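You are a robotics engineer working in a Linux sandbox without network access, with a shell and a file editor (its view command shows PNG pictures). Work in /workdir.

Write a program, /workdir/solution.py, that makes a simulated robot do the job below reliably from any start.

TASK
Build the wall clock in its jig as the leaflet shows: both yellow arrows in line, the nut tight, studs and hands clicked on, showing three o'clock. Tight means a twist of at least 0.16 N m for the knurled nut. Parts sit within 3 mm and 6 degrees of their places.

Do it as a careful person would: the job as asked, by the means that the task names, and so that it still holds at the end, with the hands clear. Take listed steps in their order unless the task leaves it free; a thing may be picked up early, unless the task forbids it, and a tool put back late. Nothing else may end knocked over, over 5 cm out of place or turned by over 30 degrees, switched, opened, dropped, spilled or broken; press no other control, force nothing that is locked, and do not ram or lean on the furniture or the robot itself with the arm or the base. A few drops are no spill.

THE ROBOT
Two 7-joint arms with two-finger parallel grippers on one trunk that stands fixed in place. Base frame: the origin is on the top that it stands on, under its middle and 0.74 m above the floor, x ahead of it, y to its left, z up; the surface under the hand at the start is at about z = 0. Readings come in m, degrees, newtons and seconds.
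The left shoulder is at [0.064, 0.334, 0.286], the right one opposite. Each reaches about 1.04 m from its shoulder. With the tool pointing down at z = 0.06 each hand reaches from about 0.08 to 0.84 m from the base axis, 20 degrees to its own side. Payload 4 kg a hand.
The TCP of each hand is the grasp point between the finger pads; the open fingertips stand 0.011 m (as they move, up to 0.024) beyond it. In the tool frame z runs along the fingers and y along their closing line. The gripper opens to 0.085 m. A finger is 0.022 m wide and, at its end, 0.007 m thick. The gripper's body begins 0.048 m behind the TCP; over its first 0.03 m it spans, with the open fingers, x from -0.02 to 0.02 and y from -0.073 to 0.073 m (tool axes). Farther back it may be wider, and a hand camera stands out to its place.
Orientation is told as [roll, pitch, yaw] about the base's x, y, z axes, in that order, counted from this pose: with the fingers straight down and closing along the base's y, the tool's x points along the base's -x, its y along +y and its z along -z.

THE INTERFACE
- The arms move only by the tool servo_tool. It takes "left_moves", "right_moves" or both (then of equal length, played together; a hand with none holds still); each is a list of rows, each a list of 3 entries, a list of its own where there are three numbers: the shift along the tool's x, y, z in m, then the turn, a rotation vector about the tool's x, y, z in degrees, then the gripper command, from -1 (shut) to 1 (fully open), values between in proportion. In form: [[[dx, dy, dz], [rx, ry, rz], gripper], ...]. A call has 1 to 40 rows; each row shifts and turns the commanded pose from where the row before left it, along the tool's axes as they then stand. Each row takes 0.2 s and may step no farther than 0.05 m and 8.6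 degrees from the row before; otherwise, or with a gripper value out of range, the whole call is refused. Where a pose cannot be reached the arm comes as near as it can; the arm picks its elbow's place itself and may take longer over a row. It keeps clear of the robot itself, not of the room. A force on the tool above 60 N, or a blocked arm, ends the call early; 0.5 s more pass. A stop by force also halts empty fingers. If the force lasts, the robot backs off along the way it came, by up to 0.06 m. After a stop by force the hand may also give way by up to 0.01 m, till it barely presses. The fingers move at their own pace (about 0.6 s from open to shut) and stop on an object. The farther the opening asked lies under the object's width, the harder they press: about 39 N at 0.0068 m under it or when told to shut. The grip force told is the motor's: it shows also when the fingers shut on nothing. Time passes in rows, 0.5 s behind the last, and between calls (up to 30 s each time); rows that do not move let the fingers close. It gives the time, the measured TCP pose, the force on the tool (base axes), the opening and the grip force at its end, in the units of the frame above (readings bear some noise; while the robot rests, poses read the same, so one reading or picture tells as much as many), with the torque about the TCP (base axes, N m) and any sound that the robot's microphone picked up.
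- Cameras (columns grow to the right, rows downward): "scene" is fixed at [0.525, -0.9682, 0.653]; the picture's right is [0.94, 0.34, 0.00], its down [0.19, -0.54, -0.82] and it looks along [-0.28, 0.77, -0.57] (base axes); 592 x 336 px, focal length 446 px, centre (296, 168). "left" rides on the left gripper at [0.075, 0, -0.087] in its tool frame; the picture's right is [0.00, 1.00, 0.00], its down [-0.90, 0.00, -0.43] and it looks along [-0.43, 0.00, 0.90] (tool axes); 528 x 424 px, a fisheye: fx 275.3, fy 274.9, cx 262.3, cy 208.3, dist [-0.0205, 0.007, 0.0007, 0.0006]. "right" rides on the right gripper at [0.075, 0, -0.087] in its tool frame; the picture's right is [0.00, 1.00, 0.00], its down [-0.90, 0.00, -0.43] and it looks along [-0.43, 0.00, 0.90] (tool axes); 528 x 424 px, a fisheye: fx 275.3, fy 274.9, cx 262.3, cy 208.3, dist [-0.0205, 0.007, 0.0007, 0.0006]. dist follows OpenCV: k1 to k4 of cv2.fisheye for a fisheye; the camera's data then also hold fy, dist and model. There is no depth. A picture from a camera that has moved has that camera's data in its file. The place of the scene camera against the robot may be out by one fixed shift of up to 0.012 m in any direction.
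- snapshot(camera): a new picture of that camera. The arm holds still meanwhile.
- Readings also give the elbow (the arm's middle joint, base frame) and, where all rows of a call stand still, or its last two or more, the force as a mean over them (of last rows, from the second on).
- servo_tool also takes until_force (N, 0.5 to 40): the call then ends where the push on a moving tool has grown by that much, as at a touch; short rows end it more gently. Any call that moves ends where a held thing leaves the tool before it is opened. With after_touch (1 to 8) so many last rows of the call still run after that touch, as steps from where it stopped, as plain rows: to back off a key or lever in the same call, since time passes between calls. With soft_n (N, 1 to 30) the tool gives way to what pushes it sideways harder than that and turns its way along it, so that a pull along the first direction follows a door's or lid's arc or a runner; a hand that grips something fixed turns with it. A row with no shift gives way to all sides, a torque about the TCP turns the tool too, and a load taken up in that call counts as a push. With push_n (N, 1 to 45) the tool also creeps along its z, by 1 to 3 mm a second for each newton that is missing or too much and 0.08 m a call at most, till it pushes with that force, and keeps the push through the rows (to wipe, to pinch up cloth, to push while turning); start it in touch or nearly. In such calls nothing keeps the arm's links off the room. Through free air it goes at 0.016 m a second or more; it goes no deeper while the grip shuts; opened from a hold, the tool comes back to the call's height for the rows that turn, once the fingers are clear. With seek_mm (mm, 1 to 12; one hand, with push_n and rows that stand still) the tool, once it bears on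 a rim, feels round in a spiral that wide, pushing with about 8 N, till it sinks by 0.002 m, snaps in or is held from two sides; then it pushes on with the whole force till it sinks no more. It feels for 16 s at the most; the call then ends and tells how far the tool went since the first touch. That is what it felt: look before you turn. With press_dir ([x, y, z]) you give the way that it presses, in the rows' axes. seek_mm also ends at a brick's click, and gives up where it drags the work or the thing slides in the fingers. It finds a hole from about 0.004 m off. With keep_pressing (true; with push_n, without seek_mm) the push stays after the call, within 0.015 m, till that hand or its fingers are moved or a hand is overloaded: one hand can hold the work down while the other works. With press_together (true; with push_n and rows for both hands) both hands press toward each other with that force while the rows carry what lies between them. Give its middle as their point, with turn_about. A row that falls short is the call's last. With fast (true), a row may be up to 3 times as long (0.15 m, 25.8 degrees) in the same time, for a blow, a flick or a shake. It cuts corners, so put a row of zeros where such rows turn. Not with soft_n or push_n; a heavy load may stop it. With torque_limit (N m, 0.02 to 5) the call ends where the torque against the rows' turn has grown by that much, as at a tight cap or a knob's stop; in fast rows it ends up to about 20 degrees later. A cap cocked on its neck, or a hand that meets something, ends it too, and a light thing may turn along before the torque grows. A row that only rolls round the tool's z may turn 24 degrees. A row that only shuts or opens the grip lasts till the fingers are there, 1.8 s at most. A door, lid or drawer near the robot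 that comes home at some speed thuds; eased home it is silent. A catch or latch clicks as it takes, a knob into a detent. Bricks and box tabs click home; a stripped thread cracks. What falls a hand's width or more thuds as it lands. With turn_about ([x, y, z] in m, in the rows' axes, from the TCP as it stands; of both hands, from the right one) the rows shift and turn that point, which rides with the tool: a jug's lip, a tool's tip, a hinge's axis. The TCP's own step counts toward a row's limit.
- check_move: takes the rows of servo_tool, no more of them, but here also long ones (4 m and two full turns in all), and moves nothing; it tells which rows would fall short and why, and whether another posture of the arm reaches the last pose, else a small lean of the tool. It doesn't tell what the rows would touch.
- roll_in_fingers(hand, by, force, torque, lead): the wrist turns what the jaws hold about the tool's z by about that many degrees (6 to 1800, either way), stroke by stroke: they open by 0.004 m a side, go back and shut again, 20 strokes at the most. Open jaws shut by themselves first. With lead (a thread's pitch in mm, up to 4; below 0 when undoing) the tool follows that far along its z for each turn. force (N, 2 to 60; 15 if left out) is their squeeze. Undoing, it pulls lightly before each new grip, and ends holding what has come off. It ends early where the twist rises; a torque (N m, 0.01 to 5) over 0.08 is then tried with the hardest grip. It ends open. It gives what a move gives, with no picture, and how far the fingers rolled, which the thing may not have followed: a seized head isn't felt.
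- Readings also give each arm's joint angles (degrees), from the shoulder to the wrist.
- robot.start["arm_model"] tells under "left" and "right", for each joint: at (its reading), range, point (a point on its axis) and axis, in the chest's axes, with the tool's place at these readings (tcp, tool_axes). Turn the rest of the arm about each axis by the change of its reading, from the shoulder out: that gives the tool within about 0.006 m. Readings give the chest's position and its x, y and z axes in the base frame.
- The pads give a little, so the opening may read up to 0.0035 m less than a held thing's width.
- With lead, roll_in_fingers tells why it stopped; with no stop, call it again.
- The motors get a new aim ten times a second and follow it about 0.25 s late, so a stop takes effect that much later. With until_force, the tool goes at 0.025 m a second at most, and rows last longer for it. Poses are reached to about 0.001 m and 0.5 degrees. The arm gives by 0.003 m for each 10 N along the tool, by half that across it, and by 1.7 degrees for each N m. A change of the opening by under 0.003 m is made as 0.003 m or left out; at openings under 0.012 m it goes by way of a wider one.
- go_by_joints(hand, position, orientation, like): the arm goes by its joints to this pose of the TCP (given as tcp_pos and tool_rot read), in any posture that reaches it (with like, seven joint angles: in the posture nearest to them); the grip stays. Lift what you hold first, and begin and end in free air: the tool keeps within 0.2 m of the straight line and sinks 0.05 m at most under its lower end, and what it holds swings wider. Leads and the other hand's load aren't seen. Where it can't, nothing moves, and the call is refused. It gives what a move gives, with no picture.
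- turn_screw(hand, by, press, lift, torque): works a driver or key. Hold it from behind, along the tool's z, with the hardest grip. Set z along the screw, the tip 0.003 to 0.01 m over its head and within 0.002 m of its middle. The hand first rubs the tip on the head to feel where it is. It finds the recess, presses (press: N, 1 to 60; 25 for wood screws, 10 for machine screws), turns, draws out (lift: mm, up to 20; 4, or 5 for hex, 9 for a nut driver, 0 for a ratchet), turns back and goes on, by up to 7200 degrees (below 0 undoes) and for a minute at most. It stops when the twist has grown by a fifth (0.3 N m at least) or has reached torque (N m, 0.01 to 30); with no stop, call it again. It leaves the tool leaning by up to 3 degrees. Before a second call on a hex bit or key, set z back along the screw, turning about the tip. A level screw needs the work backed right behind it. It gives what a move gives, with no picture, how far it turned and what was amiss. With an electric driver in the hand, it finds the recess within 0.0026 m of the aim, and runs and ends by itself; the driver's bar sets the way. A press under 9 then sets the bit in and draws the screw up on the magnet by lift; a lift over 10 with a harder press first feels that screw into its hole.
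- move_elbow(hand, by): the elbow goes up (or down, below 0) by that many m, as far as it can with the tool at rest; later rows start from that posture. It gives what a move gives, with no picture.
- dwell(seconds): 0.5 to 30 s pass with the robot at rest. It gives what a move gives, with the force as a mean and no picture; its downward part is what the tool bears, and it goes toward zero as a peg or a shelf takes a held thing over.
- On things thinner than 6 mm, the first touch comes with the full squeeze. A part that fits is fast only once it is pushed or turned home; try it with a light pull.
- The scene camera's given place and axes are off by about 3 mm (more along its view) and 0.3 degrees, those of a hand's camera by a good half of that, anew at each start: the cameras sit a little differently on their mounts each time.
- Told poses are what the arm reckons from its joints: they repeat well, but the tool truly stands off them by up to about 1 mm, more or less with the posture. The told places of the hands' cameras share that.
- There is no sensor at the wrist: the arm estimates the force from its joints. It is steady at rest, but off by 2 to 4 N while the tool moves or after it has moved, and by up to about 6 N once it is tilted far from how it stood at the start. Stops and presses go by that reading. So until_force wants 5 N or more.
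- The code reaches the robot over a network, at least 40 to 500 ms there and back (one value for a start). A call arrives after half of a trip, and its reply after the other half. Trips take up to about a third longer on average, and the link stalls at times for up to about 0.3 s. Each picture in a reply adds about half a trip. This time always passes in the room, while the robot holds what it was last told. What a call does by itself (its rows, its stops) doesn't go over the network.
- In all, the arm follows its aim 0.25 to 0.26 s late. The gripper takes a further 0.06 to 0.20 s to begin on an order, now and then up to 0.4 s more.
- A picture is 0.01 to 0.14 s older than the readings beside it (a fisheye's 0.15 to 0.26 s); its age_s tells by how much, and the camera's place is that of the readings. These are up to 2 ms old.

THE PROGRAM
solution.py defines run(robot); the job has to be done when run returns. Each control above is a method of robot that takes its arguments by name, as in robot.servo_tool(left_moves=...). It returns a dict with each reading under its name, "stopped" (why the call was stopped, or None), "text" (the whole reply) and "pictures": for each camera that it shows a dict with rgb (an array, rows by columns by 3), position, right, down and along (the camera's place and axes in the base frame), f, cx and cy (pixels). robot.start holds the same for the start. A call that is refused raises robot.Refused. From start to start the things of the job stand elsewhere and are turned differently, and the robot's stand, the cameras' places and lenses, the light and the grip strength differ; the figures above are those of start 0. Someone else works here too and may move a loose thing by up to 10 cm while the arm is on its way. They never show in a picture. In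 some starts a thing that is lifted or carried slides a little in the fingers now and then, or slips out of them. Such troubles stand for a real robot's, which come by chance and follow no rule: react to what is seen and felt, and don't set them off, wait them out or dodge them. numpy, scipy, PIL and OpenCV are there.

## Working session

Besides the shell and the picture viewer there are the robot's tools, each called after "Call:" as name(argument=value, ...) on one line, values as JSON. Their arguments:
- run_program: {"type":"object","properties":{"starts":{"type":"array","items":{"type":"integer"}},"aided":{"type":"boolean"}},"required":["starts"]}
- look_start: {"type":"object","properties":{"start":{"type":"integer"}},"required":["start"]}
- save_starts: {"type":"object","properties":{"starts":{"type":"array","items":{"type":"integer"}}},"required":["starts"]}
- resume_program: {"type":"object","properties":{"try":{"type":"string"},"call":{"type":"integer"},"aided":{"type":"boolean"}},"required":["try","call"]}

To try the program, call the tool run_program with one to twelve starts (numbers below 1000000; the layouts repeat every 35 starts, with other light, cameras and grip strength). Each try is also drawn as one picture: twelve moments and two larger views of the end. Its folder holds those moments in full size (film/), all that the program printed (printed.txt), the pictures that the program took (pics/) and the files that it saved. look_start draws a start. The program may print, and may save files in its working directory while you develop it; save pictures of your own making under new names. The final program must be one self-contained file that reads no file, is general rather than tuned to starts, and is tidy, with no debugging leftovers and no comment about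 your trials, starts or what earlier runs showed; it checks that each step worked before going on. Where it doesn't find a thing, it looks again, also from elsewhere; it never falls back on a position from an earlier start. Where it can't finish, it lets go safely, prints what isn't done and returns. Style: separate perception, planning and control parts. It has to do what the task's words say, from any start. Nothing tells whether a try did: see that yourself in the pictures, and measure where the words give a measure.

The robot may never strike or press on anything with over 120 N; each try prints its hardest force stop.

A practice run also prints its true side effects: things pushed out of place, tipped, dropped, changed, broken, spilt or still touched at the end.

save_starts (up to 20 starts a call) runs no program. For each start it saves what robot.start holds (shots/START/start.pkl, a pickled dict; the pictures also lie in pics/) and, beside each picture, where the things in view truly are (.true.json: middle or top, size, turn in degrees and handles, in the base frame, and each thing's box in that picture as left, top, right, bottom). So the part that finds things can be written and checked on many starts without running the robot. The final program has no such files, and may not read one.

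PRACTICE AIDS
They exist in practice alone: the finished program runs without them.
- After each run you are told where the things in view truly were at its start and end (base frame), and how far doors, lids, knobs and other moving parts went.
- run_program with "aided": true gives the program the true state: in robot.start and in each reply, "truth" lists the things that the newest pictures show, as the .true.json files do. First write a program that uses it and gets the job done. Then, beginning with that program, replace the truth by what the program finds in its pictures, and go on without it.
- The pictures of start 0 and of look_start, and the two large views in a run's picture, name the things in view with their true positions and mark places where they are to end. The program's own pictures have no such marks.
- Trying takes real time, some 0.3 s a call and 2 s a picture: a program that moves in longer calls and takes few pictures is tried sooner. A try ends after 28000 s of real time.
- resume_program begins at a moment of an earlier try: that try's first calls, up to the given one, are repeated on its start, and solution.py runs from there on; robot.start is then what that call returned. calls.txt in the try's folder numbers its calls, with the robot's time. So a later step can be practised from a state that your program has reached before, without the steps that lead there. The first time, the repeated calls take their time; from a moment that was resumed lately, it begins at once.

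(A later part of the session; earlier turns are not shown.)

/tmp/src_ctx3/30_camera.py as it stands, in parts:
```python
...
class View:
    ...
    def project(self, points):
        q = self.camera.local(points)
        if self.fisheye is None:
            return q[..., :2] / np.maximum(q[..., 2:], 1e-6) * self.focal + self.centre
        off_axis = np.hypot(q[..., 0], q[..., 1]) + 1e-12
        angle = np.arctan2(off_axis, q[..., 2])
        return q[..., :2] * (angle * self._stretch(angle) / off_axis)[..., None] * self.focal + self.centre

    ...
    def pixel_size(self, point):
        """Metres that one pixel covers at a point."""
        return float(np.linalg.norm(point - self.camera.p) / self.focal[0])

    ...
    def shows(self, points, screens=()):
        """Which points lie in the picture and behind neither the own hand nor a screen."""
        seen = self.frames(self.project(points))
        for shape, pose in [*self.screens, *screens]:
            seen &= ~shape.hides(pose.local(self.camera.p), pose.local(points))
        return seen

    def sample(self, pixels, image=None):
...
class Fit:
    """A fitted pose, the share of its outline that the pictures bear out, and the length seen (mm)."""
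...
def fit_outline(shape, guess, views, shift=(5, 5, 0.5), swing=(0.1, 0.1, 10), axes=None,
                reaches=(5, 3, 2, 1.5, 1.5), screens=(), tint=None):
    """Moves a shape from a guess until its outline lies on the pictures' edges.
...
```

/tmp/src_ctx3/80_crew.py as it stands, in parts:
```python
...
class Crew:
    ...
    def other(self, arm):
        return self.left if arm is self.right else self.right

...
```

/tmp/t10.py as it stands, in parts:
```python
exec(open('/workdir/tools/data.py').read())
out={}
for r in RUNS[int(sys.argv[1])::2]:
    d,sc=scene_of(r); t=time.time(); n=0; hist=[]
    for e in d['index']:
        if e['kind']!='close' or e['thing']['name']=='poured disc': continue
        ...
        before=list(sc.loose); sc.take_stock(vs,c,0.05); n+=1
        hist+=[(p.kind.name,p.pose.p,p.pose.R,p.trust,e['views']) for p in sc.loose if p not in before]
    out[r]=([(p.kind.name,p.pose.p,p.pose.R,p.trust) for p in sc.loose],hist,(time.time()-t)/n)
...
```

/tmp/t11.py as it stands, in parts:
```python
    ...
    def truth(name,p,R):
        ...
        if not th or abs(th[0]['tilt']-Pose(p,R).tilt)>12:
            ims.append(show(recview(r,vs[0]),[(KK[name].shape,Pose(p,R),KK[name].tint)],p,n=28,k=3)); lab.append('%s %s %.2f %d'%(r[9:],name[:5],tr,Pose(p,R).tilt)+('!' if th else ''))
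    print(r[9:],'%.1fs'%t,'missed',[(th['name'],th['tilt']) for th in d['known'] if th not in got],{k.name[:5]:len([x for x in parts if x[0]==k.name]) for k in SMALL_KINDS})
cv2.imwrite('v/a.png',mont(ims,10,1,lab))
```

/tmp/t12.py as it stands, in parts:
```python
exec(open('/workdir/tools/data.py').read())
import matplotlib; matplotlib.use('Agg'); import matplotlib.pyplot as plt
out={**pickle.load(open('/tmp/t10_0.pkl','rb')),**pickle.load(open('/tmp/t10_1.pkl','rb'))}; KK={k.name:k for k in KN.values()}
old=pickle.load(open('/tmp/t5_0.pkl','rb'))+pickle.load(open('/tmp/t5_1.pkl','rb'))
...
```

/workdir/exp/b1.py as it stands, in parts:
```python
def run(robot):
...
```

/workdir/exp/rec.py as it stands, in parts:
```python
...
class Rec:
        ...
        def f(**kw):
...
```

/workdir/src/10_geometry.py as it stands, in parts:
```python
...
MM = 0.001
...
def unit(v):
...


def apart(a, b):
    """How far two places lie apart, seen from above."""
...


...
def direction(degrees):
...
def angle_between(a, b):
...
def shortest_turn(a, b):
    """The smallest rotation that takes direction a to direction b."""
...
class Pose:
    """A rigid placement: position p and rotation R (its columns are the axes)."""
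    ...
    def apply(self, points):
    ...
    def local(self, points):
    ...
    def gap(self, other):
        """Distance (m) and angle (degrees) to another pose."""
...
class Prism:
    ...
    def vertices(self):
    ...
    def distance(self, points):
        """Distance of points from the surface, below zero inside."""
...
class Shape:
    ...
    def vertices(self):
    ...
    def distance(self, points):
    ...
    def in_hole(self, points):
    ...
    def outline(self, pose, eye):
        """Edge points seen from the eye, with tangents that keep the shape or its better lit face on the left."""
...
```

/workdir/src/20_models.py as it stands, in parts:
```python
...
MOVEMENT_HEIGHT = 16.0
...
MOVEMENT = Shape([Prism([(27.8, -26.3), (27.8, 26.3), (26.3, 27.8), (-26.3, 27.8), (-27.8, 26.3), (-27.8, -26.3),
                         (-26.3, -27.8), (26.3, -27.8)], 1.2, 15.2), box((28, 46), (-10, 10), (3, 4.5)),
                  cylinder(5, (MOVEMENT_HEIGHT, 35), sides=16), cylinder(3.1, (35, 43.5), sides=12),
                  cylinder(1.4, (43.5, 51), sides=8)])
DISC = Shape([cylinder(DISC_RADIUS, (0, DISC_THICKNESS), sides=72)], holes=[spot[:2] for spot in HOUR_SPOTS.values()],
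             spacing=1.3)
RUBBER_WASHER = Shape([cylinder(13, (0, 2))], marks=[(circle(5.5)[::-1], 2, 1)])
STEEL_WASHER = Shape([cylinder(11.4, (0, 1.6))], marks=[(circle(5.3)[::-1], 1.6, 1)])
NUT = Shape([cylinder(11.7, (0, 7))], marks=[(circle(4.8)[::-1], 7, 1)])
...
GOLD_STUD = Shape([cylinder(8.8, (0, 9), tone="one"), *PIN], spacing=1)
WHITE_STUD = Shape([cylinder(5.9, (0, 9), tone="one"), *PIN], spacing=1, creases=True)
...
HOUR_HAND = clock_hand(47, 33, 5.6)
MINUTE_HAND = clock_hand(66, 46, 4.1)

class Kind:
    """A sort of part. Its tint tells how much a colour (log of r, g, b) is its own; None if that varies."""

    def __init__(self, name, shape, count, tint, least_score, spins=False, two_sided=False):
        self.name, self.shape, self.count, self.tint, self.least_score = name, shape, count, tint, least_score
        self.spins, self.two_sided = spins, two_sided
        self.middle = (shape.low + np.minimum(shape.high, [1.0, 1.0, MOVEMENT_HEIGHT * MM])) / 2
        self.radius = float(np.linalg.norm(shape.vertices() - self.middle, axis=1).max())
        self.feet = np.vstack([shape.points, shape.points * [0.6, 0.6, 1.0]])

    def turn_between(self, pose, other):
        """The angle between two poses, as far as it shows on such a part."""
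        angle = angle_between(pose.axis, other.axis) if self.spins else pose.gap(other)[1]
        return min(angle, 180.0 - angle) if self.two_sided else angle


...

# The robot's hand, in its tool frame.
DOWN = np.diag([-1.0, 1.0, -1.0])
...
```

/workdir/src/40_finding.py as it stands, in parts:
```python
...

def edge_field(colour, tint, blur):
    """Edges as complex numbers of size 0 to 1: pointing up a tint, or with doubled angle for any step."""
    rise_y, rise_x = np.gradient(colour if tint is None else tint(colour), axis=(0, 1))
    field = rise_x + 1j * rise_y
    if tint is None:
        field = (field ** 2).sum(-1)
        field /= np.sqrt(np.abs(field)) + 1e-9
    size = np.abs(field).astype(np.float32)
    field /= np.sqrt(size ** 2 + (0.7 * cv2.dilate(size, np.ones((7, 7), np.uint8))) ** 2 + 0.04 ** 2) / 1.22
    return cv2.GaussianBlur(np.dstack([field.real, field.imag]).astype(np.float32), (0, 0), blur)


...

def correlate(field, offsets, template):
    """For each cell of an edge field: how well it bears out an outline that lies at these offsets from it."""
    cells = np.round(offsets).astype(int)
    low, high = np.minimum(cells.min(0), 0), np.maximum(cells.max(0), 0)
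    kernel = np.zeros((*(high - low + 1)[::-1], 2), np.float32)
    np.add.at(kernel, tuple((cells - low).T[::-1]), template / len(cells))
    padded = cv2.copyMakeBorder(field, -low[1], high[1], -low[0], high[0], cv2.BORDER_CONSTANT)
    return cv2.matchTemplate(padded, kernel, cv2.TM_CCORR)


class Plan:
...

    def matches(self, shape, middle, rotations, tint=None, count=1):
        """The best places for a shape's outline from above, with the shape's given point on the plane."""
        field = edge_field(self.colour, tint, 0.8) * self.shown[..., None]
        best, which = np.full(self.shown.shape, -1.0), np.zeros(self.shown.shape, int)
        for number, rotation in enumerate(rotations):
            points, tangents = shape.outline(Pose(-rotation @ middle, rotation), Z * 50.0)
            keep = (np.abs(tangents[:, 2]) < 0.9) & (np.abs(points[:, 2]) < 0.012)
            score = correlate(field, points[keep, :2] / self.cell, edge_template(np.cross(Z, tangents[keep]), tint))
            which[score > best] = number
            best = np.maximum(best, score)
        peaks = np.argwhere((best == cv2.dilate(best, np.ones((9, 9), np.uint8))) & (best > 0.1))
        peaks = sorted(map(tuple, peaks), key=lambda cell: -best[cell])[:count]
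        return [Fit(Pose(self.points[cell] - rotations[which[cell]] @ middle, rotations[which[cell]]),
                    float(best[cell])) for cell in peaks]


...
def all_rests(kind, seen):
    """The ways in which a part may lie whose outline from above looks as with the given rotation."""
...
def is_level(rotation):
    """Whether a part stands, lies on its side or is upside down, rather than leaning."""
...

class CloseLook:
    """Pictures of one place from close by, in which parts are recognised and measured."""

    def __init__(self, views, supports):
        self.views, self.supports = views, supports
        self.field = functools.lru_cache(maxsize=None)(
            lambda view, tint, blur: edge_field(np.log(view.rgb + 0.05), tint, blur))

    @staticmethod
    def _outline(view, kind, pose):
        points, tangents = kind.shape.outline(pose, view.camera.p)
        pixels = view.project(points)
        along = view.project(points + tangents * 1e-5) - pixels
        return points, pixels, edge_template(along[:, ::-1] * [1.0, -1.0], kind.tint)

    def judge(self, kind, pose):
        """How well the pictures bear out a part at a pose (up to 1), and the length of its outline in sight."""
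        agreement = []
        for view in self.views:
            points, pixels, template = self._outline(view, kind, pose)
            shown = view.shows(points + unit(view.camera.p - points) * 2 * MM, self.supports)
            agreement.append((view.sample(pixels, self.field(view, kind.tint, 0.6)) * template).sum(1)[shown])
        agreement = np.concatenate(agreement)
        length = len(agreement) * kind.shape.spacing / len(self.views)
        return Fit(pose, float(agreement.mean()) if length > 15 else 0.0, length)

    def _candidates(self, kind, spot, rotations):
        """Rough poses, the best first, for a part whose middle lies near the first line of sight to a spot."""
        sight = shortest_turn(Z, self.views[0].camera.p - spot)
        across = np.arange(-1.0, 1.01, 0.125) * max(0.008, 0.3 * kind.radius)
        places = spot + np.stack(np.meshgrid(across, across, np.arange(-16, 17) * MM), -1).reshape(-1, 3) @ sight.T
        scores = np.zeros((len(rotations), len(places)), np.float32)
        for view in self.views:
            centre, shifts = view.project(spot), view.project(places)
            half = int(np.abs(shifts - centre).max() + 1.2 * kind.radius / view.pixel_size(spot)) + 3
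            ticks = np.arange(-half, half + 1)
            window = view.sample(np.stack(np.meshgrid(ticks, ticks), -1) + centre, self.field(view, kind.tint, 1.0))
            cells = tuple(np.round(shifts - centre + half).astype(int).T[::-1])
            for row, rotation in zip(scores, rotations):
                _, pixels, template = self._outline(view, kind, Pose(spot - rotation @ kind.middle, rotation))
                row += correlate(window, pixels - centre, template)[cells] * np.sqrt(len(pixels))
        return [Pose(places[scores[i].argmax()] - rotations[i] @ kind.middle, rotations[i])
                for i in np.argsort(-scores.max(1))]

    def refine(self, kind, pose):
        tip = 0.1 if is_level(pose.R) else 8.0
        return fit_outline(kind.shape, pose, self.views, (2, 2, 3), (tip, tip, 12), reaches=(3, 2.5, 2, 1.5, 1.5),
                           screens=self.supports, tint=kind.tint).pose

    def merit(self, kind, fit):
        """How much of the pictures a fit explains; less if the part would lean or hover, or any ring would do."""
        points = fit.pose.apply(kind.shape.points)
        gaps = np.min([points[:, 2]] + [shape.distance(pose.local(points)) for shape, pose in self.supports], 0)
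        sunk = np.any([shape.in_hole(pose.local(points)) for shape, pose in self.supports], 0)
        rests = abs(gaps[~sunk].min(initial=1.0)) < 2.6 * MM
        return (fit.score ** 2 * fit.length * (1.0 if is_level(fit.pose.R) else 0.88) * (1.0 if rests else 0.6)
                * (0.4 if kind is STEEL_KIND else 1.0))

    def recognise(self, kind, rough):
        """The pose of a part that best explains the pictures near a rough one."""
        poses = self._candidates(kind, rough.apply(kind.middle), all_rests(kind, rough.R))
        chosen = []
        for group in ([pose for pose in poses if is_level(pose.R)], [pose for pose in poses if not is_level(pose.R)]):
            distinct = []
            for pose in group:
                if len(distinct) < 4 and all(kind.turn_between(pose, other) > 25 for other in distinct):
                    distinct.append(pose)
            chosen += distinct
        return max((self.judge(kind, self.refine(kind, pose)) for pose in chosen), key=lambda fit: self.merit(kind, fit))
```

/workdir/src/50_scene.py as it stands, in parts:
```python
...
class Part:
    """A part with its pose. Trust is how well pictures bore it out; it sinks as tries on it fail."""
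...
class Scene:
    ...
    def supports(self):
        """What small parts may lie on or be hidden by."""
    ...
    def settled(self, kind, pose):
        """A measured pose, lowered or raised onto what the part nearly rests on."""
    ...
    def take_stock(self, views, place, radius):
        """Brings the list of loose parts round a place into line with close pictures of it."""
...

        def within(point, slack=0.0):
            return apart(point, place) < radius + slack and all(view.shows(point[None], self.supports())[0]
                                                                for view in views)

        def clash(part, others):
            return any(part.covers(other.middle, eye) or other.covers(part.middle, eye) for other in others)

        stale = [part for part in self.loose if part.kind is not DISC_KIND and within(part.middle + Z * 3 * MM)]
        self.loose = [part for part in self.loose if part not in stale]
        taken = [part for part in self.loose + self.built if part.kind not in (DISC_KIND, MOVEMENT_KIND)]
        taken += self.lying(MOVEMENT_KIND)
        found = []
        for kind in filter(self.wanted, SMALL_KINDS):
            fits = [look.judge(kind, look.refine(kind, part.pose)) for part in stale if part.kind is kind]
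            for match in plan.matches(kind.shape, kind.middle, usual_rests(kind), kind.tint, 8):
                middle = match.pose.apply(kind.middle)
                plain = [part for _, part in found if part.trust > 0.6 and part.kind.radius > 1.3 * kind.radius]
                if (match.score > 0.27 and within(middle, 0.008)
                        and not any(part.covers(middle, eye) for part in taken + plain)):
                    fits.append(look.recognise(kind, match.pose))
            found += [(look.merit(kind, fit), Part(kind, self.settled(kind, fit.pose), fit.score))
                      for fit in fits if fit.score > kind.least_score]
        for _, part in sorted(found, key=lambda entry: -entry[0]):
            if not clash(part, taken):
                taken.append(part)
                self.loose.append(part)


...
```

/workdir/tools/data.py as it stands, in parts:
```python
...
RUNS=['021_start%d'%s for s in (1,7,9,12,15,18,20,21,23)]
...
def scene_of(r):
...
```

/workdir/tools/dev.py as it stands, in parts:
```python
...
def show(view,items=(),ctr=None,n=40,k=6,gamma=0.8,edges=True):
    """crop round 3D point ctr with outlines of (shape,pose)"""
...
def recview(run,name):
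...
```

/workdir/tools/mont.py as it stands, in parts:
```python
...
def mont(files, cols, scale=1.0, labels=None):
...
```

View /workdir/v/a.png

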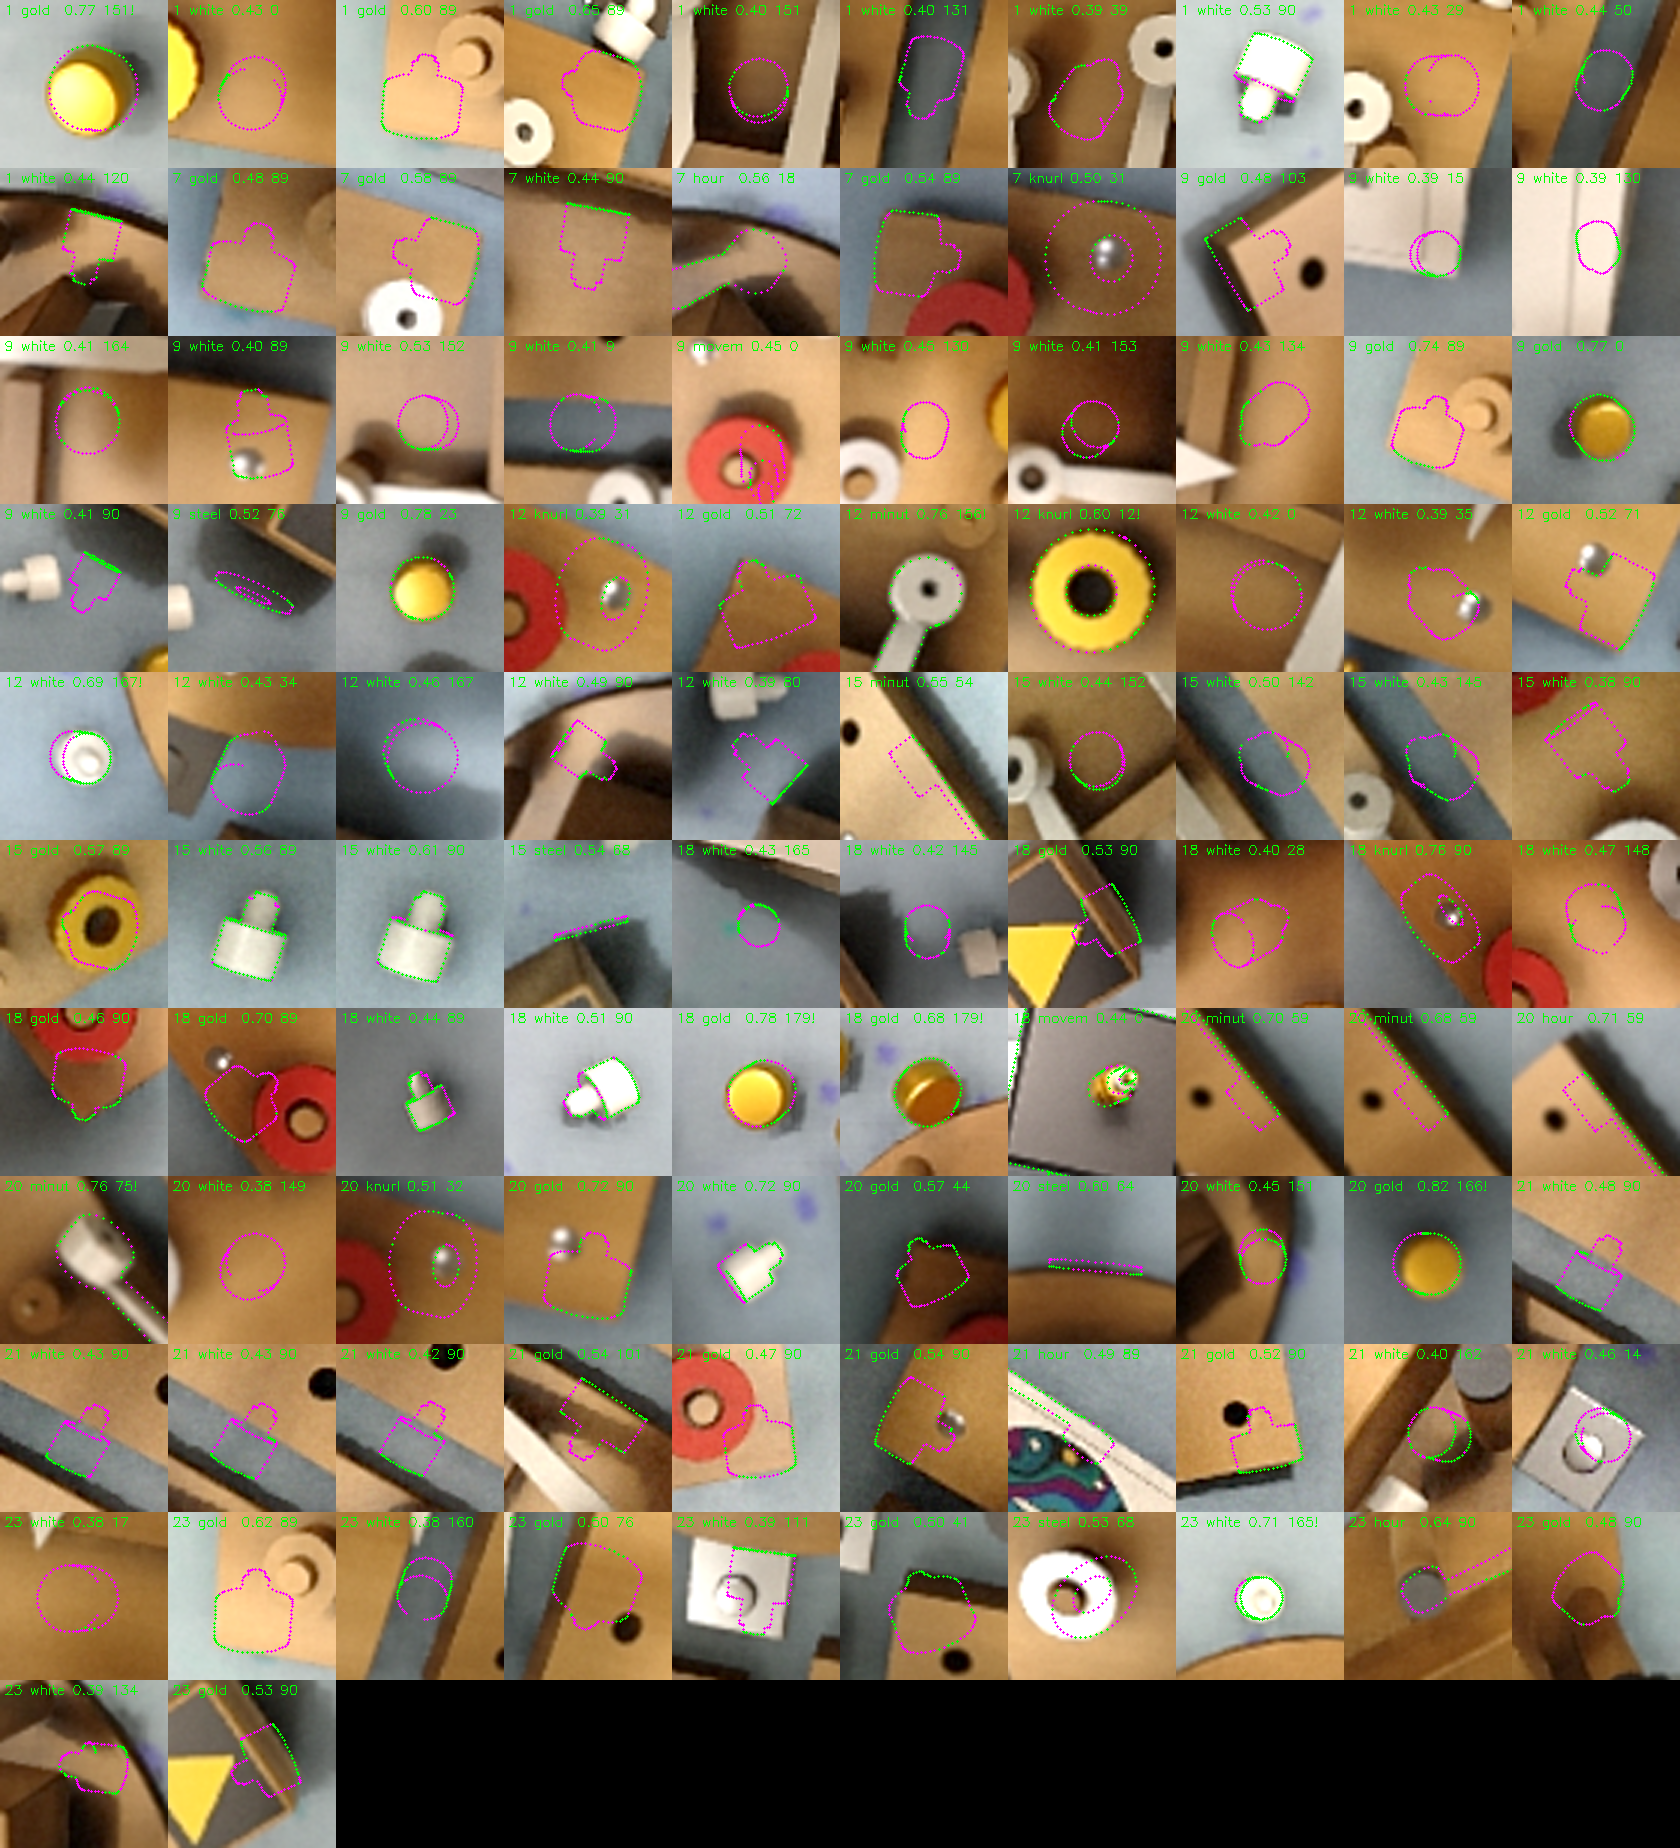

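```bash
cd /workdir; python3 - <<'E'
s=open('/tmp/t12.py').read()
s=s.replace("import matplotlib; matplotlib.use('Agg'); import matplotlib.pyplot as plt\n","")
s=s[:s.index('fig,ax=')]+'''
pickle.dump((T,F),open('/tmp/t12.pkl','wb'))
P=lambda x:np.percentile(x,[0,5,50,95,100]).round(2)
for names in (['white stud'],['hour hand','minute hand'],['gold stud'],['knurled nut'],['rubber washer'],['steel washer'],['movement']):
    for D,col in((T,'T'),(F,'F')):
        L=[x for n in names for x in D.get(n,[]) if len(x[0])]
        if not L: continue
        i=np.array([np.median(x[0],0) for x in L]); o=np.array([np.median(x[1],0) for x in L]); ref=np.array([x[2] for x in L])
        print(names[0][:6],col,len(L),'r-g',P(i[:,0]-i[:,1]),'g-b',P(i[:,1]-i[:,2]),'2g-r-b',P(2*i[:,1]-i[:,0]-i[:,2]),'in-out',P(i.min(1)-o.min(1)))
'''
open('/tmp/t12.py','w').write(s)
E
OMP_NUM_THREADS=1 python3 /tmp/t12.py 2>&1 | sed -E 's/ +/ /g'
```

```text
white T 108 r-g [-0.04 -0.01 0.06 0.1 0.13] g-b [-0. 0.02 0.1 0.15 0.18] 2g-r-b [-0.06 -0.01 0.04 0.08 0.12] in-out [0.15 0.2 0.4 0.82 1.23]
white F 50 r-g [-0.13 -0.11 0.12 0.36 0.5 ] g-b [-0.05 -0.03 0.15 0.61 0.7 ] 2g-r-b [-0.01 0.01 0.1 0.31 0.35] in-out [0.02 0.05 0.23 0.81 1.17]
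hour h T 36 r-g [0.03 0.04 0.09 0.17 0.17] g-b [0.04 0.05 0.15 0.22 0.26] 2g-r-b [-0.02 -0.01 0.04 0.09 0.11] in-out [0.42 0.81 1.21 1.59 1.63]
hour h F 7 r-g [0.08 0.11 0.32 0.33 0.33] g-b [0.11 0.13 0.52 0.57 0.59] 2g-r-b [-0.01 0. 0.18 0.24 0.26] in-out [0.07 0.1 0.26 0.8 0.95]
gold s T 60 r-g [0.1 0.14 0.33 0.45 0.54] g-b [0.45 0.65 0.98 1.22 1.33] 2g-r-b [0.29 0.38 0.67 0.9 0.93] in-out [-1.72 -1.4 -1. -0.52 -0.27]
gold s F 26 r-g [0.19 0.25 0.31 0.53 0.87] g-b [0.29 0.32 0.53 1.09 1.38] 2g-r-b [-0.36 0.01 0.19 0.77 1.11] in-out [-0.99 -0.9 -0.1 0.05 0.44]
knurle T 18 r-g [0.16 0.17 0.38 0.51 0.52] g-b [0.89 0.9 1.23 1.31 1.33] 2g-r-b [0.62 0.68 0.83 0.98 1. ] in-out [-0.66 -0.6 -0.17 0.55 0.57]
knurle F 4 r-g [0.34 0.35 0.4 0.47 0.48] g-b [0.61 0.62 0.67 0.7 0.71] 2g-r-b [0.22 0.23 0.24 0.31 0.32] in-out [-0.17 -0.17 -0.12 -0.09 -0.09]
rubber T 18 r-g [1. 1.02 1.28 1.37 1.38] g-b [0.17 0.18 0.26 0.35 0.36] 2g-r-b [-1.12 -1.11 -1.02 -0.73 -0.73] in-out [-0.63 -0.54 -0.32 -0.16 -0.15]
steel T 18 r-g [0.01 0.01 0.06 0.13 0.13] g-b [-0.01 0. 0.07 0.19 0.19] 2g-r-b [-0.04 -0.03 0.01 0.06 0.06] in-out [0.86 0.92 1.23 1.42 1.43]
steel F 4 r-g [-0.1 -0.08 0.01 0.24 0.27] g-b [-0.01 -0. 0.05 0.23 0.26] 2g-r-b [-0.02 -0.01 0.03 0.08 0.09] in-out [-0.22 -0.21 -0.16 -0.04 -0.02]
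moveme T 18 r-g [-0.01 0.01 0.08 0.14 0.17] g-b [0.01 0.04 0.15 0.31 0.35] 2g-r-b [-0.11 -0.01 0.06 0.23 0.24] in-out [-0.84 -0.8 -0.57 -0.3 -0.28]
moveme F 2 r-g [0.08 0.1 0.22 0.34 0.35] g-b [0.2 0.21 0.3 0.39 0.4 ] 2g-r-b [0.04 0.05 0.08 0.11 0.11] in-out [-0.77 -0.73 -0.38 -0.03 0.01]
```

```bash
cd /workdir; cat > /tmp/t13.py <<'E'
exec(open('/workdir/tools/data.py').read())
ims=[]
for r in RUNS:
    d,sc=scene_of(r); o=[]
    for e in d['index']:
        if e['kind']=='cal':
            import os
            vs=[recview(r,'v%04d'%n) for n in range(e['calls'][0],e['calls'][1]+1) if os.path.exists(f'runs/{r}/v%04d.pkl'%n) and n>e['calls'][0]]
            g=np.stack(np.meshgrid(np.arange(-.025,.026,.005),np.arange(-.025,.026,.005),[.04]),-1).reshape(-1,3)
            c=np.vstack([np.log(v.sample(v.project(sc.jig.apply(g)))+.05) for v in vs]); m=np.median(c,0)
            W=[]
            for x in d['index']:
                if x['kind']=='close' and x['thing']['name']=='white hour stud':
                    v=recview(r,x['views'][0])
                    if v.hand!=e['hand']: continue
                    p=np.array(x['thing']['centre']); W.append(np.r_[np.log(v.sample(v.project(p[None]))[0]+.05),np.log(v.sample(v.project((p*[1,1,0]+[[.02,0,0],[-.02,0,0],[0,.02,0],[0,-.02,0],[.03,.03,0]]))) +.05)[:, :].T.__rmatmul__(np.eye(3)).T[np.argsort([0,1,2,3,4])][2]])
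            w=np.median(W,0) if W else np.zeros(6)
            o.append('%s wood %.2f %.2f (%.2f) white %.2f %.2f table %.2f %.2f'%(e['hand'][0],m[0]-m[1],m[1]-m[2],m[1],w[0]-w[1],w[1]-w[2],w[3]-w[4],w[4]-w[5]))
        if e['kind']=='close' and e['thing']['name']=='clock movement':
            ims.append(show(recview(r,e['views'][0]),[],np.array(e['thing']['centre']),n=75,k=1))
    print(r[9:],' | '.join(o))
cv2.imwrite('v/a.png',mont(ims,9))
E
OMP_NUM_THREADS=1 python3 /tmp/t13.py
```

```text
1 l wood 0.37 0.71 (-1.05) white 0.00 0.00 table 0.00 0.00 | r wood 0.34 0.62 (-0.78) white 0.08 0.13 table -0.05 0.04
7 l wood 0.28 0.48 (-0.90) white 0.00 0.00 table 0.00 0.00 | r wood 0.25 0.37 (-0.45) white 0.03 0.02 table 0.02 -0.08
9 r wood 0.52 0.83 (-1.26) white 0.06 0.10 table -0.04 0.01 | l wood 0.31 0.50 (-0.73) white 0.06 0.07 table -0.05 -0.02
12 l wood 0.41 0.59 (-1.37) white 0.00 0.00 table 0.00 0.00 | r wood 0.28 0.47 (-0.70) white 0.04 0.07 table 0.00 0.01
15 l wood 0.28 0.55 (-0.71) white 0.00 0.00 table 0.00 0.00 | r wood 0.23 0.47 (-0.51) white 0.01 0.09 table -0.11 -0.03
18 l wood 0.36 0.67 (-1.00) white 0.00 0.00 table 0.00 0.00 | r wood 0.35 0.54 (-0.79) white 0.11 0.12 table -0.06 -0.01
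20 l wood 0.34 0.67 (-1.09) white 0.00 0.00 table 0.00 0.00 | r wood 0.31 0.53 (-0.81) white 0.07 0.09 table -0.06 -0.02
21 r wood 0.49 0.62 (-1.61) white 0.00 0.00 table 0.00 0.00 | l wood 0.32 0.54 (-0.80) white 0.08 0.12 table -0.01 0.26
23 l wood 0.32 0.66 (-0.86) white 0.00 0.00 table 0.00 0.00 | r wood 0.30 0.55 (-0.62) white 0.06 0.12 table -0.05 0.03
```

```bash
cd /workdir; python3 - <<'E'
p='/workdir/src/20_models.py'; s=open(p).read()
a=s.index('class Kind:'); b=s.index("# The robot's hand, in its tool frame.")
s=s[:a]+'''def ramp(value, nil, full):
    return np.clip((value - nil) / (full - nil), 0.0, 1.0)


def whiteness(colour):
    return colour.min(-1)


def yellowness(colour):
    return 0.4 * (colour[..., 1] - colour[..., 2])


def redness(colour):
    return 0.4 * (colour[..., 0] - colour[..., 1])


def is_grey(colour):
    return ramp(colour.max(-1) - colour.min(-1), 0.58, 0.40)


def is_brass(colour):
    return ramp(colour @ [-1.0, 2.0, -1.0], 0.25, 0.45) * ramp(colour @ [1.0, -1.0, 0.0], -0.2, 0.0)


def is_red(colour):
    return ramp(colour @ [1.0, -1.0, 0.0], 0.55, 0.85) * ramp(colour @ [0.0, 1.0, -1.0], -0.4, -0.1)


class Finish:
    """How a surface looks. Of a colour (log of r, g, b), the tint rises toward it and the hue is 1 on it."""

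    def __init__(self, tint=None, hue=None):
        self.tint, self.hue = tint, hue


PLAIN, METAL, WHITE = Finish(), Finish(None, is_grey), Finish(whiteness, is_grey)
BRASS, RED = Finish(yellowness, is_brass), Finish(redness, is_red)


class Kind:
    """A sort of part; least_score is how well pictures must bear it out."""

    def __init__(self, name, shape, count, finish, least_score, spins=False, two_sided=False):
        self.name, self.shape, self.count, self.finish, self.least_score = name, shape, count, finish, least_score
        self.spins, self.two_sided = spins, two_sided
        self.middle = (shape.low + np.minimum(shape.high, [1.0, 1.0, MOVEMENT_HEIGHT * MM])) / 2
        self.radius = float(np.linalg.norm(shape.vertices() - self.middle, axis=1).max())
        self.feet = np.vstack([shape.points, shape.points * [0.6, 0.6, 1.0]])

    def turn_between(self, pose, other):
        """The angle between two poses, as far as it shows on such a part."""
        angle = angle_between(pose.axis, other.axis) if self.spins else pose.gap(other)[1]
        return min(angle, 180.0 - angle) if self.two_sided else angle


MOVEMENT_KIND = Kind("movement", MOVEMENT, 1, PLAIN, 0.42)
DISC_KIND = Kind("disc", DISC, 1, PLAIN, 0.55)
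RUBBER_KIND = Kind("rubber washer", RUBBER_WASHER, 1, RED, 0.45, spins=True, two_sided=True)
STEEL_KIND = Kind("steel washer", STEEL_WASHER, 1, METAL, 0.52, spins=True, two_sided=True)
NUT_KIND = Kind("knurled nut", NUT, 1, BRASS, 0.38, spins=True, two_sided=True)
GOLD_KIND = Kind("gold stud", GOLD_STUD, 4, BRASS, 0.45, spins=True)
WHITE_KIND = Kind("white stud", WHITE_STUD, 8, WHITE, 0.38, spins=True)
HOUR_KIND = Kind("hour hand", HOUR_HAND, 1, WHITE, 0.48)
MINUTE_KIND = Kind("minute hand", MINUTE_HAND, 1, WHITE, 0.5)
SMALL_KINDS = [MOVEMENT_KIND, MINUTE_KIND, HOUR_KIND, RUBBER_KIND, NUT_KIND, STEEL_KIND, GOLD_KIND, WHITE_KIND]

'''+s[b:]
open(p,'w').write(s)

p='/workdir/src/40_finding.py'; s=open(p).read()
a=s.index('def edge_field'); b=s.index('def correlate')
s=s[:a]+'''def edge_field(colour, finish, blur):
    """Edges beside a hue as complex numbers of size 0 to 1: up the tint, or with doubled angle for any step."""
    rise_y, rise_x = np.gradient(finish.tint(colour) if finish.tint else colour, axis=(0, 1))
    field = rise_x + 1j * rise_y
    if not finish.tint:
        field = (field ** 2).sum(-1)
        field /= np.sqrt(np.abs(field)) + 1e-9
    size = np.abs(field).astype(np.float32)
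    field /= np.sqrt(size ** 2 + (0.7 * cv2.dilate(size, np.ones((7, 7), np.uint8))) ** 2 + 0.04 ** 2) / 1.22
    if finish.hue:
        field *= cv2.dilate(cv2.blur(finish.hue(colour).astype(np.float32), (2, 2)), np.ones((5, 5), np.uint8))
    return cv2.GaussianBlur(np.dstack([field.real, field.imag]).astype(np.float32), (0, 0), blur)


def edge_template(inward, finish):
    """What the edge field holds on an outline with these inward normals."""
    angles = np.arctan2(inward[:, 1], inward[:, 0]) * (1 if finish.tint else 2)
    return np.c_[np.cos(angles), np.sin(angles)]


'''+s[b:]
s=s.replace("rotations, tint=None, count=1):","rotations, finish=PLAIN, count=1):").replace("edge_field(self.colour, tint, 0.8)","edge_field(self.colour, finish, 0.8)").replace("tangents[keep]), tint))","tangents[keep]), finish))")
a=s.index('class CloseLook:')
s=s[:a]+'''class CloseLook:
    """Pictures of one place from close by, in which parts are recognised and measured."""

    def __init__(self, views, supports):
        self.views, self.supports = views, supports
        self.field = functools.lru_cache(maxsize=None)(
            lambda view, finish, blur: edge_field(np.log(view.rgb + 0.05), finish, blur))

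    @staticmethod
    def _outline(view, kind, pose):
        """Points on a part's outline, their pixels, and the inward normals there."""
        points, tangents = kind.shape.outline(pose, view.camera.p)
        pixels = view.project(points)
        return points, pixels, unit(view.project(points + tangents * 1e-5) - pixels)[:, ::-1] * [1.0, -1.0]

    def judge(self, kind, pose):
        """How well the pictures bear out a part at a pose (up to 1), and the length of its outline in sight."""
        agreement, hue, sides, total = [], [], [], 0
        for view in self.views:
            points, pixels, inward = self._outline(view, kind, pose)
            shown = view.shows(points + unit(view.camera.p - points) * 2 * MM, self.supports)
            total, pixels, inward = total + len(points), pixels[shown], inward[shown]
            if not shown.any():
                return Fit(pose, 0.0)
            edges = view.sample(pixels, self.field(view, kind.finish, 0.6))
            agreement.append((edges * edge_template(inward, kind.finish)).sum(1))
            hue.append(kind.finish.hue(np.log(view.sample(pixels + 2.2 * inward) + 0.05)) if kind.finish.hue else [1])
            sides.append(inward)
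        agreement, sides = np.concatenate(agreement), np.vstack(sides)
        facing = np.maximum(0.0, sides @ np.array([direction(angle)[:2] for angle in range(0, 360, 45)]).T) ** 2
        by_side = np.sort(agreement @ facing / (facing.sum(0) + 1.0))
        fit = Fit(pose, float(agreement.mean() * ramp(np.concatenate(hue).mean(), 0.2, 0.6)
                              * ramp(len(agreement) / total, 0.3, 0.55)),
                  len(agreement) * kind.shape.spacing / len(self.views))
        fit.weak = by_side[:3].mean()
        return fit

    def _candidates(self, kind, spot, rotations):
        """Rough poses, the best first, for a part whose middle lies near the first line of sight to a spot."""
        sight = shortest_turn(Z, self.views[0].camera.p - spot)
        across = np.arange(-1.0, 1.01, 0.125) * max(0.008, 0.3 * kind.radius)
        places = spot + np.stack(np.meshgrid(across, across, np.arange(-16, 17) * MM), -1).reshape(-1, 3) @ sight.T
        scores = np.zeros((len(rotations), len(places)), np.float32)
        for view in self.views:
            centre, shifts = view.project(spot), view.project(places)
            half = int(np.abs(shifts - centre).max() + 1.2 * kind.radius / view.pixel_size(spot)) + 3
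            ticks = np.arange(-half, half + 1)
            window = view.sample(np.stack(np.meshgrid(ticks, ticks), -1) + centre, self.field(view, kind.finish, 1.0))
            cells = tuple(np.round(shifts - centre + half).astype(int).T[::-1])
            for row, rotation in zip(scores, rotations):
                _, pixels, inward = self._outline(view, kind, Pose(spot - rotation @ kind.middle, rotation))
                row += correlate(window, pixels - centre, edge_template(inward, kind.finish))[cells] * len(pixels) ** 0.5
        return [Pose(places[scores[i].argmax()] - rotations[i] @ kind.middle, rotations[i])
                for i in np.argsort(-scores.max(1))]

    def refine(self, kind, pose):
        tip = 0.1 if is_level(pose.R) else 8.0
        return fit_outline(kind.shape, pose, self.views, (2, 2, 3), (tip, tip, 12), reaches=(3, 2.5, 2, 1.5, 1.5),
                           screens=self.supports, tint=kind.finish.tint).pose

    def merit(self, kind, fit):
        """How much of the pictures a fit explains; less if the part would lean, hover or stand on its head."""
        points = fit.pose.apply(kind.shape.points)
        gaps = np.min([points[:, 2]] + [shape.distance(pose.local(points)) for shape, pose in self.supports], 0)
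        sunk = np.any([shape.in_hole(pose.local(points)) for shape, pose in self.supports], 0)
        rests = abs(gaps[~sunk].min(initial=1.0)) < 2.6 * MM
        return (fit.score ** 2 * fit.length * (1.0 if is_level(fit.pose.R) else 0.88) * (1.0 if rests else 0.55)
                * (0.8 if fit.pose.tilt > 125 and not kind.two_sided else 1.0))

    def recognise(self, kind, rough):
        """The pose of a part that best explains the pictures near a rough one."""
        poses = self._candidates(kind, rough.apply(kind.middle), all_rests(kind, rough.R))
        if self.judge(kind, poses[0]).score < 0.5 * kind.least_score:
            return Fit(rough, 0.0)
        chosen = []
        for group in ([pose for pose in poses if is_level(pose.R)], [pose for pose in poses if not is_level(pose.R)]):
            distinct = []
            for pose in group:
                if len(distinct) < 4 and all(kind.turn_between(pose, other) > 25 for other in distinct):
                    distinct.append(pose)
            chosen += distinct
        return max((self.judge(kind, self.refine(kind, pose)) for pose in chosen), key=lambda fit: self.merit(kind, fit))
'''
open(p,'w').write(s)
p='/workdir/src/50_scene.py'; s=open(p).read()
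s=s.replace("kind.tint","kind.finish")
s=s.replace('''            return apart(point, place) < radius + slack and all(view.shows(point[None], self.supports())[0]
                                                                for view in views)''','''            return apart(point, place) < radius + slack and all(
                view.shows(point[None] + unit(view.camera.p - point) * 0.016, self.screens())[0] for view in views)''')
s=s.replace("within(part.middle + Z * 3 * MM)","within(part.middle)")
s=s.replace("Part(kind, self.settled(kind, fit.pose), fit.score))","Part(kind, self.settled(kind, fit.pose), fit.score, fit.weak))")
s=s.replace("match.score > 0.27","match.score > 0.3")
open(p,'w').write(s)
E
sed -i 's/p.trust,e\[/(p.trust,p.measured),e[/' /tmp/t10.py; sed -i "s/KK\[name\].tint/KK[name].finish.tint/; s/'%s %s %.2f %d'%(r\[9:\],name\[:5\],tr,/'%s %s %.2f %.2f %d'%(r[9:],name[:2],*tr,/; s/n=28,k=3/n=24,k=3/; s/mont(ims,10/mont(ims,11/" /tmp/t11.py
cat >> /tmp/t11.py <<'E'
S={}
for r in RUNS:
    d,sc=scene_of(r)
    for name,p,R,tr,vs in out[r][1]:
        if truth(name,p,R): S.setdefault(name,[]).append(tr)
for n,x in S.items(): print(n,np.percentile(x,[0,5,50],axis=0).T.round(2).tolist())
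print(len(ims))
E
export OMP_NUM_THREADS=1; (python3 /tmp/t10.py 0 & python3 /tmp/t10.py 1; wait); python3 /tmp/t11.py
```

```text
Still running in the background as job /tmp/bash_jobs.1000/deb1d12330cc (pid 5205).
```

```bash
cat /tmp/bash_jobs.1000/deb1d12330cc/stdout /tmp/bash_jobs.1000/deb1d12330cc/stderr | sed "s/'//g"; cd /workdir; cat > /tmp/t14.py <<'E'
exec(open('/workdir/tools/data.py').read())
import cProfile,pstats
r=RUNS[3]; d,sc=scene_of(r); es=[e for e in d['index'] if e['kind']=='close'][2:12:2]
def go():
    for e in es:
        vs=[recview(r,x) for x in e['views']]; c=np.array(e['thing']['centre'])*[1,1,0]+Z*.012; sc.take_stock(vs,c,0.05)
cProfile.run('go()','/tmp/prof'); pstats.Stats('/tmp/prof').sort_stats('cumtime').print_stats(18)
E
OMP_NUM_THREADS=1 python3 /tmp/t14.py | tail -24 | cut -c1-130
```

```text
1 7.4s missed [] {movem: 1, minut: 1, hour : 1, rubbe: 1, knurl: 1, steel: 1, gold : 3, white: 9}
7 11.1s missed [] {movem: 1, minut: 1, hour : 1, rubbe: 1, knurl: 1, steel: 1, gold : 3, white: 7}
9 10.2s missed [] {movem: 1, minut: 1, hour : 1, rubbe: 1, knurl: 1, steel: 1, gold : 4, white: 9}
12 12.5s missed [] {movem: 1, minut: 1, hour : 1, rubbe: 1, knurl: 1, steel: 1, gold : 4, white: 11}
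15 7.3s missed [] {movem: 1, minut: 1, hour : 1, rubbe: 1, knurl: 1, steel: 1, gold : 3, white: 7}
18 9.0s missed [(clock movement, 0)] {movem: 1, minut: 1, hour : 1, rubbe: 1, knurl: 1, steel: 1, gold : 4, white: 9}
20 7.0s missed [] {movem: 1, minut: 4, hour : 2, rubbe: 1, knurl: 1, steel: 2, gold : 3, white: 7}
21 9.3s missed [(white hour stud, 90)] {movem: 1, minut: 1, hour : 2, rubbe: 1, knurl: 1, steel: 1, gold : 4, white: 9}
23 6.0s missed [] {movem: 1, minut: 1, hour : 1, rubbe: 1, knurl: 1, steel: 1, gold : 3, white: 8}
gold stud [[0.51, 0.53, 0.66], [0.26, 0.34, 0.57]]
knurled nut [[0.43, 0.46, 0.56], [0.33, 0.36, 0.48]]
white stud [[0.44, 0.49, 0.59], [0.31, 0.37, 0.51]]
hour hand [[0.62, 0.64, 0.79], [0.52, 0.52, 0.73]]
rubber washer [[0.64, 0.65, 0.7], [0.6, 0.61, 0.65]]
steel washer [[0.68, 0.71, 0.76], [0.61, 0.66, 0.73]]
minute hand [[0.65, 0.71, 0.78], [0.56, 0.58, 0.7]]
movement [[0.59, 0.59, 0.61], [0.53, 0.54, 0.57]]
39
   Ordered by: cumulative time
   List reduced from 307 to 18 due to restriction <18>

   ncalls  tottime  percall  cumtime  percall filename:lineno(function)
        1    0.000    0.000   79.557   79.557 {built-in method builtins.exec}
        1    0.000    0.000   79.557   79.557 <string>:1(<module>)
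        1    0.001    0.001   79.557   79.557 /tmp/t14.py:4(go)
        5    0.006    0.001   79.461   15.892 /workdir/src/50_scene.py:77(take_stock)
       37    0.010    0.000   72.729    1.966 /workdir/src/40_finding.py:213(recognise)
       37    1.348    0.036   64.210    1.735 /workdir/src/40_finding.py:181(_candidates)
    21057    0.365    0.000   60.998    0.003 /workdir/src/40_finding.py:27(correlate)
    21057   59.472    0.003   59.472    0.003 {matchTemplate}
      205    0.001    0.000    7.501    0.037 {built-in method builtins.max}
      261    0.001    0.000    7.150    0.027 /workdir/src/40_finding.py:225(<genexpr>)
       40    0.203    0.005    6.502    0.163 /workdir/src/40_finding.py:51(matches)
    19910    0.194    0.000    6.391    0.000 /workdir/src/40_finding.py:152(_outline)
      232    0.001    0.000    6.315    0.027 /workdir/src/40_finding.py:199(refine)
      232    0.059    0.000    6.313    0.027 /workdir/src/30_camera.py:130(fit_outline)
   173488    3.684    0.000    5.975    0.000 /workdir/src/10_geometry.py:163(crossing)
     2784    0.102    0.000    5.801    0.002 /workdir/src/30_camera.py:75(__init__)
    24379    1.867    0.000    5.029    0.000 /workdir/src/10_geometry.py:247(outline)
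     3431    0.041    0.000    4.367    0.001 /workdir/src/30_camera.py:56(shows)
```

View /workdir/v/a.png

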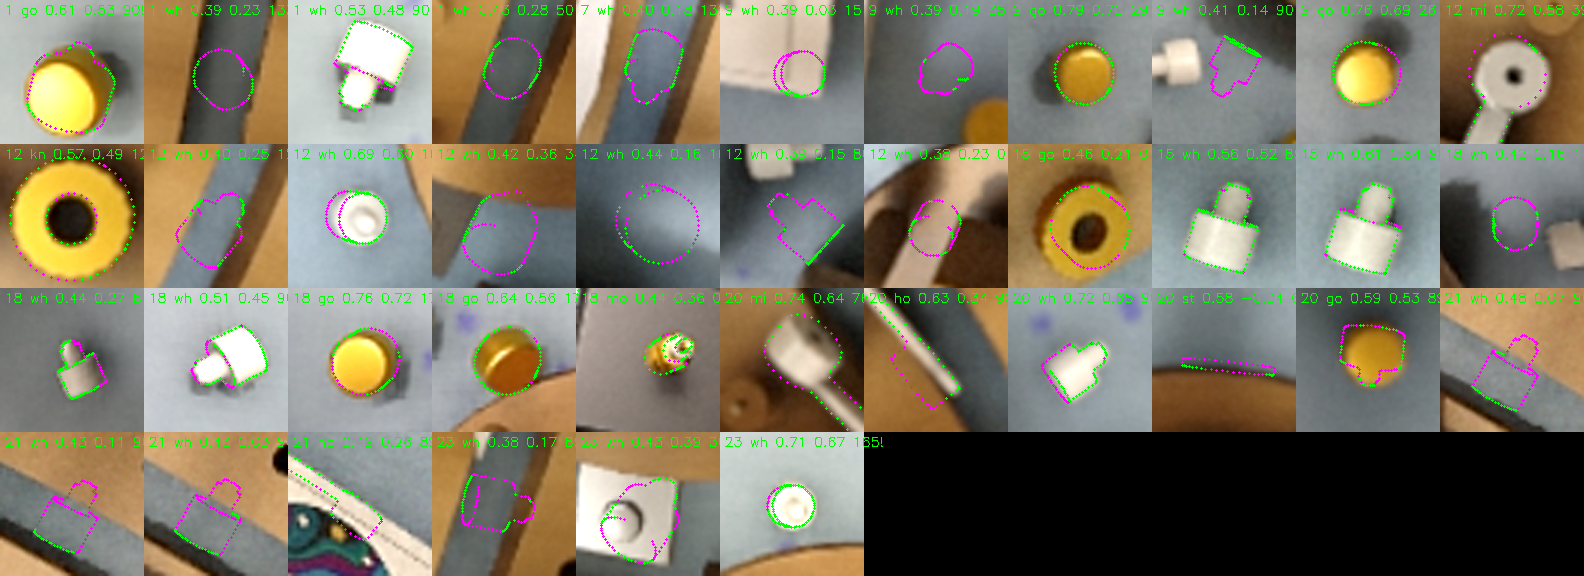

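```bash
cd /workdir; cat > /tmp/t15.py <<'E'
exec(open('/workdir/tools/data.py').read())
ims=[];lab=[]
for r in RUNS:
    d,sc=scene_of(r)
    for e in d['index']:
        if e['kind']!='close' or e['thing']['name']!='gold hour stud': continue
        th=e['thing']; vs=[recview(r,x) for x in e['views']]; L=CloseLook(vs,sc.supports()); k=GOLD_KIND
        c=np.array(th['centre']); rots=all_rests(k,np.eye(3)); C=L._candidates(k,c,rots); o=[]; best={}
        for t in (0,45,90,180):
            ps=[p for p in C if abs(p.tilt-t)<1][:2]; f=max((L.judge(k,L.refine(k,p)) for p in ps),key=lambda f:L.merit(k,f)); best[t]=f
            o.append('%d: %.2f/%.2f L%d z%.1f m%.0f'%(f.pose.tilt,f.score,f.weak,f.length,f.pose.apply(k.feet)[:,2].min()*1000,L.merit(k,f)))
        w=max(best,key=lambda t:L.merit(k,best[t]))
        if abs(w-th['tilt'])>20 or th['tilt']>20:
            print(r[9:],'true',th['tilt'],th['centre'][2],' | '.join(o)); t=min(best,key=lambda t:abs(t-th['tilt']))
            for v in vs: ims.append(show(v,[(k.shape,best[t].pose,k.finish.tint)],c,n=24,k=4)); lab.append('%s %d'%(r[9:],th['tilt']))
cv2.imwrite('v/a.png',mont(ims,8,1,lab))
E
OMP_NUM_THREADS=1 python3 /tmp/t15.py
```

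```text
12 true 90 0.009 0: 0.45/0.23 L66 z-4.9 m7 | 47: 0.43/0.29 L73 z0.6 m12 | 89: 0.52/0.43 L84 z-0.3 m23 | 179: 0.43/0.23 L66 z1.8 m10
18 true 45 0.007 0: 0.64/0.57 L66 z-6.9 m15 | 45: 0.64/0.55 L66 z-4.7 m13 | 89: 0.54/0.48 L82 z-5.1 m13 | 179: 0.65/0.59 L66 z-0.8 m22
20 true 0 0.008 0: 0.71/0.58 L66 z-3.2 m19 | 49: 0.70/0.64 L74 z0.3 m32 | 89: 0.59/0.52 L82 z1.5 m29 | 179: 0.71/0.58 L66 z3.3 m15
```

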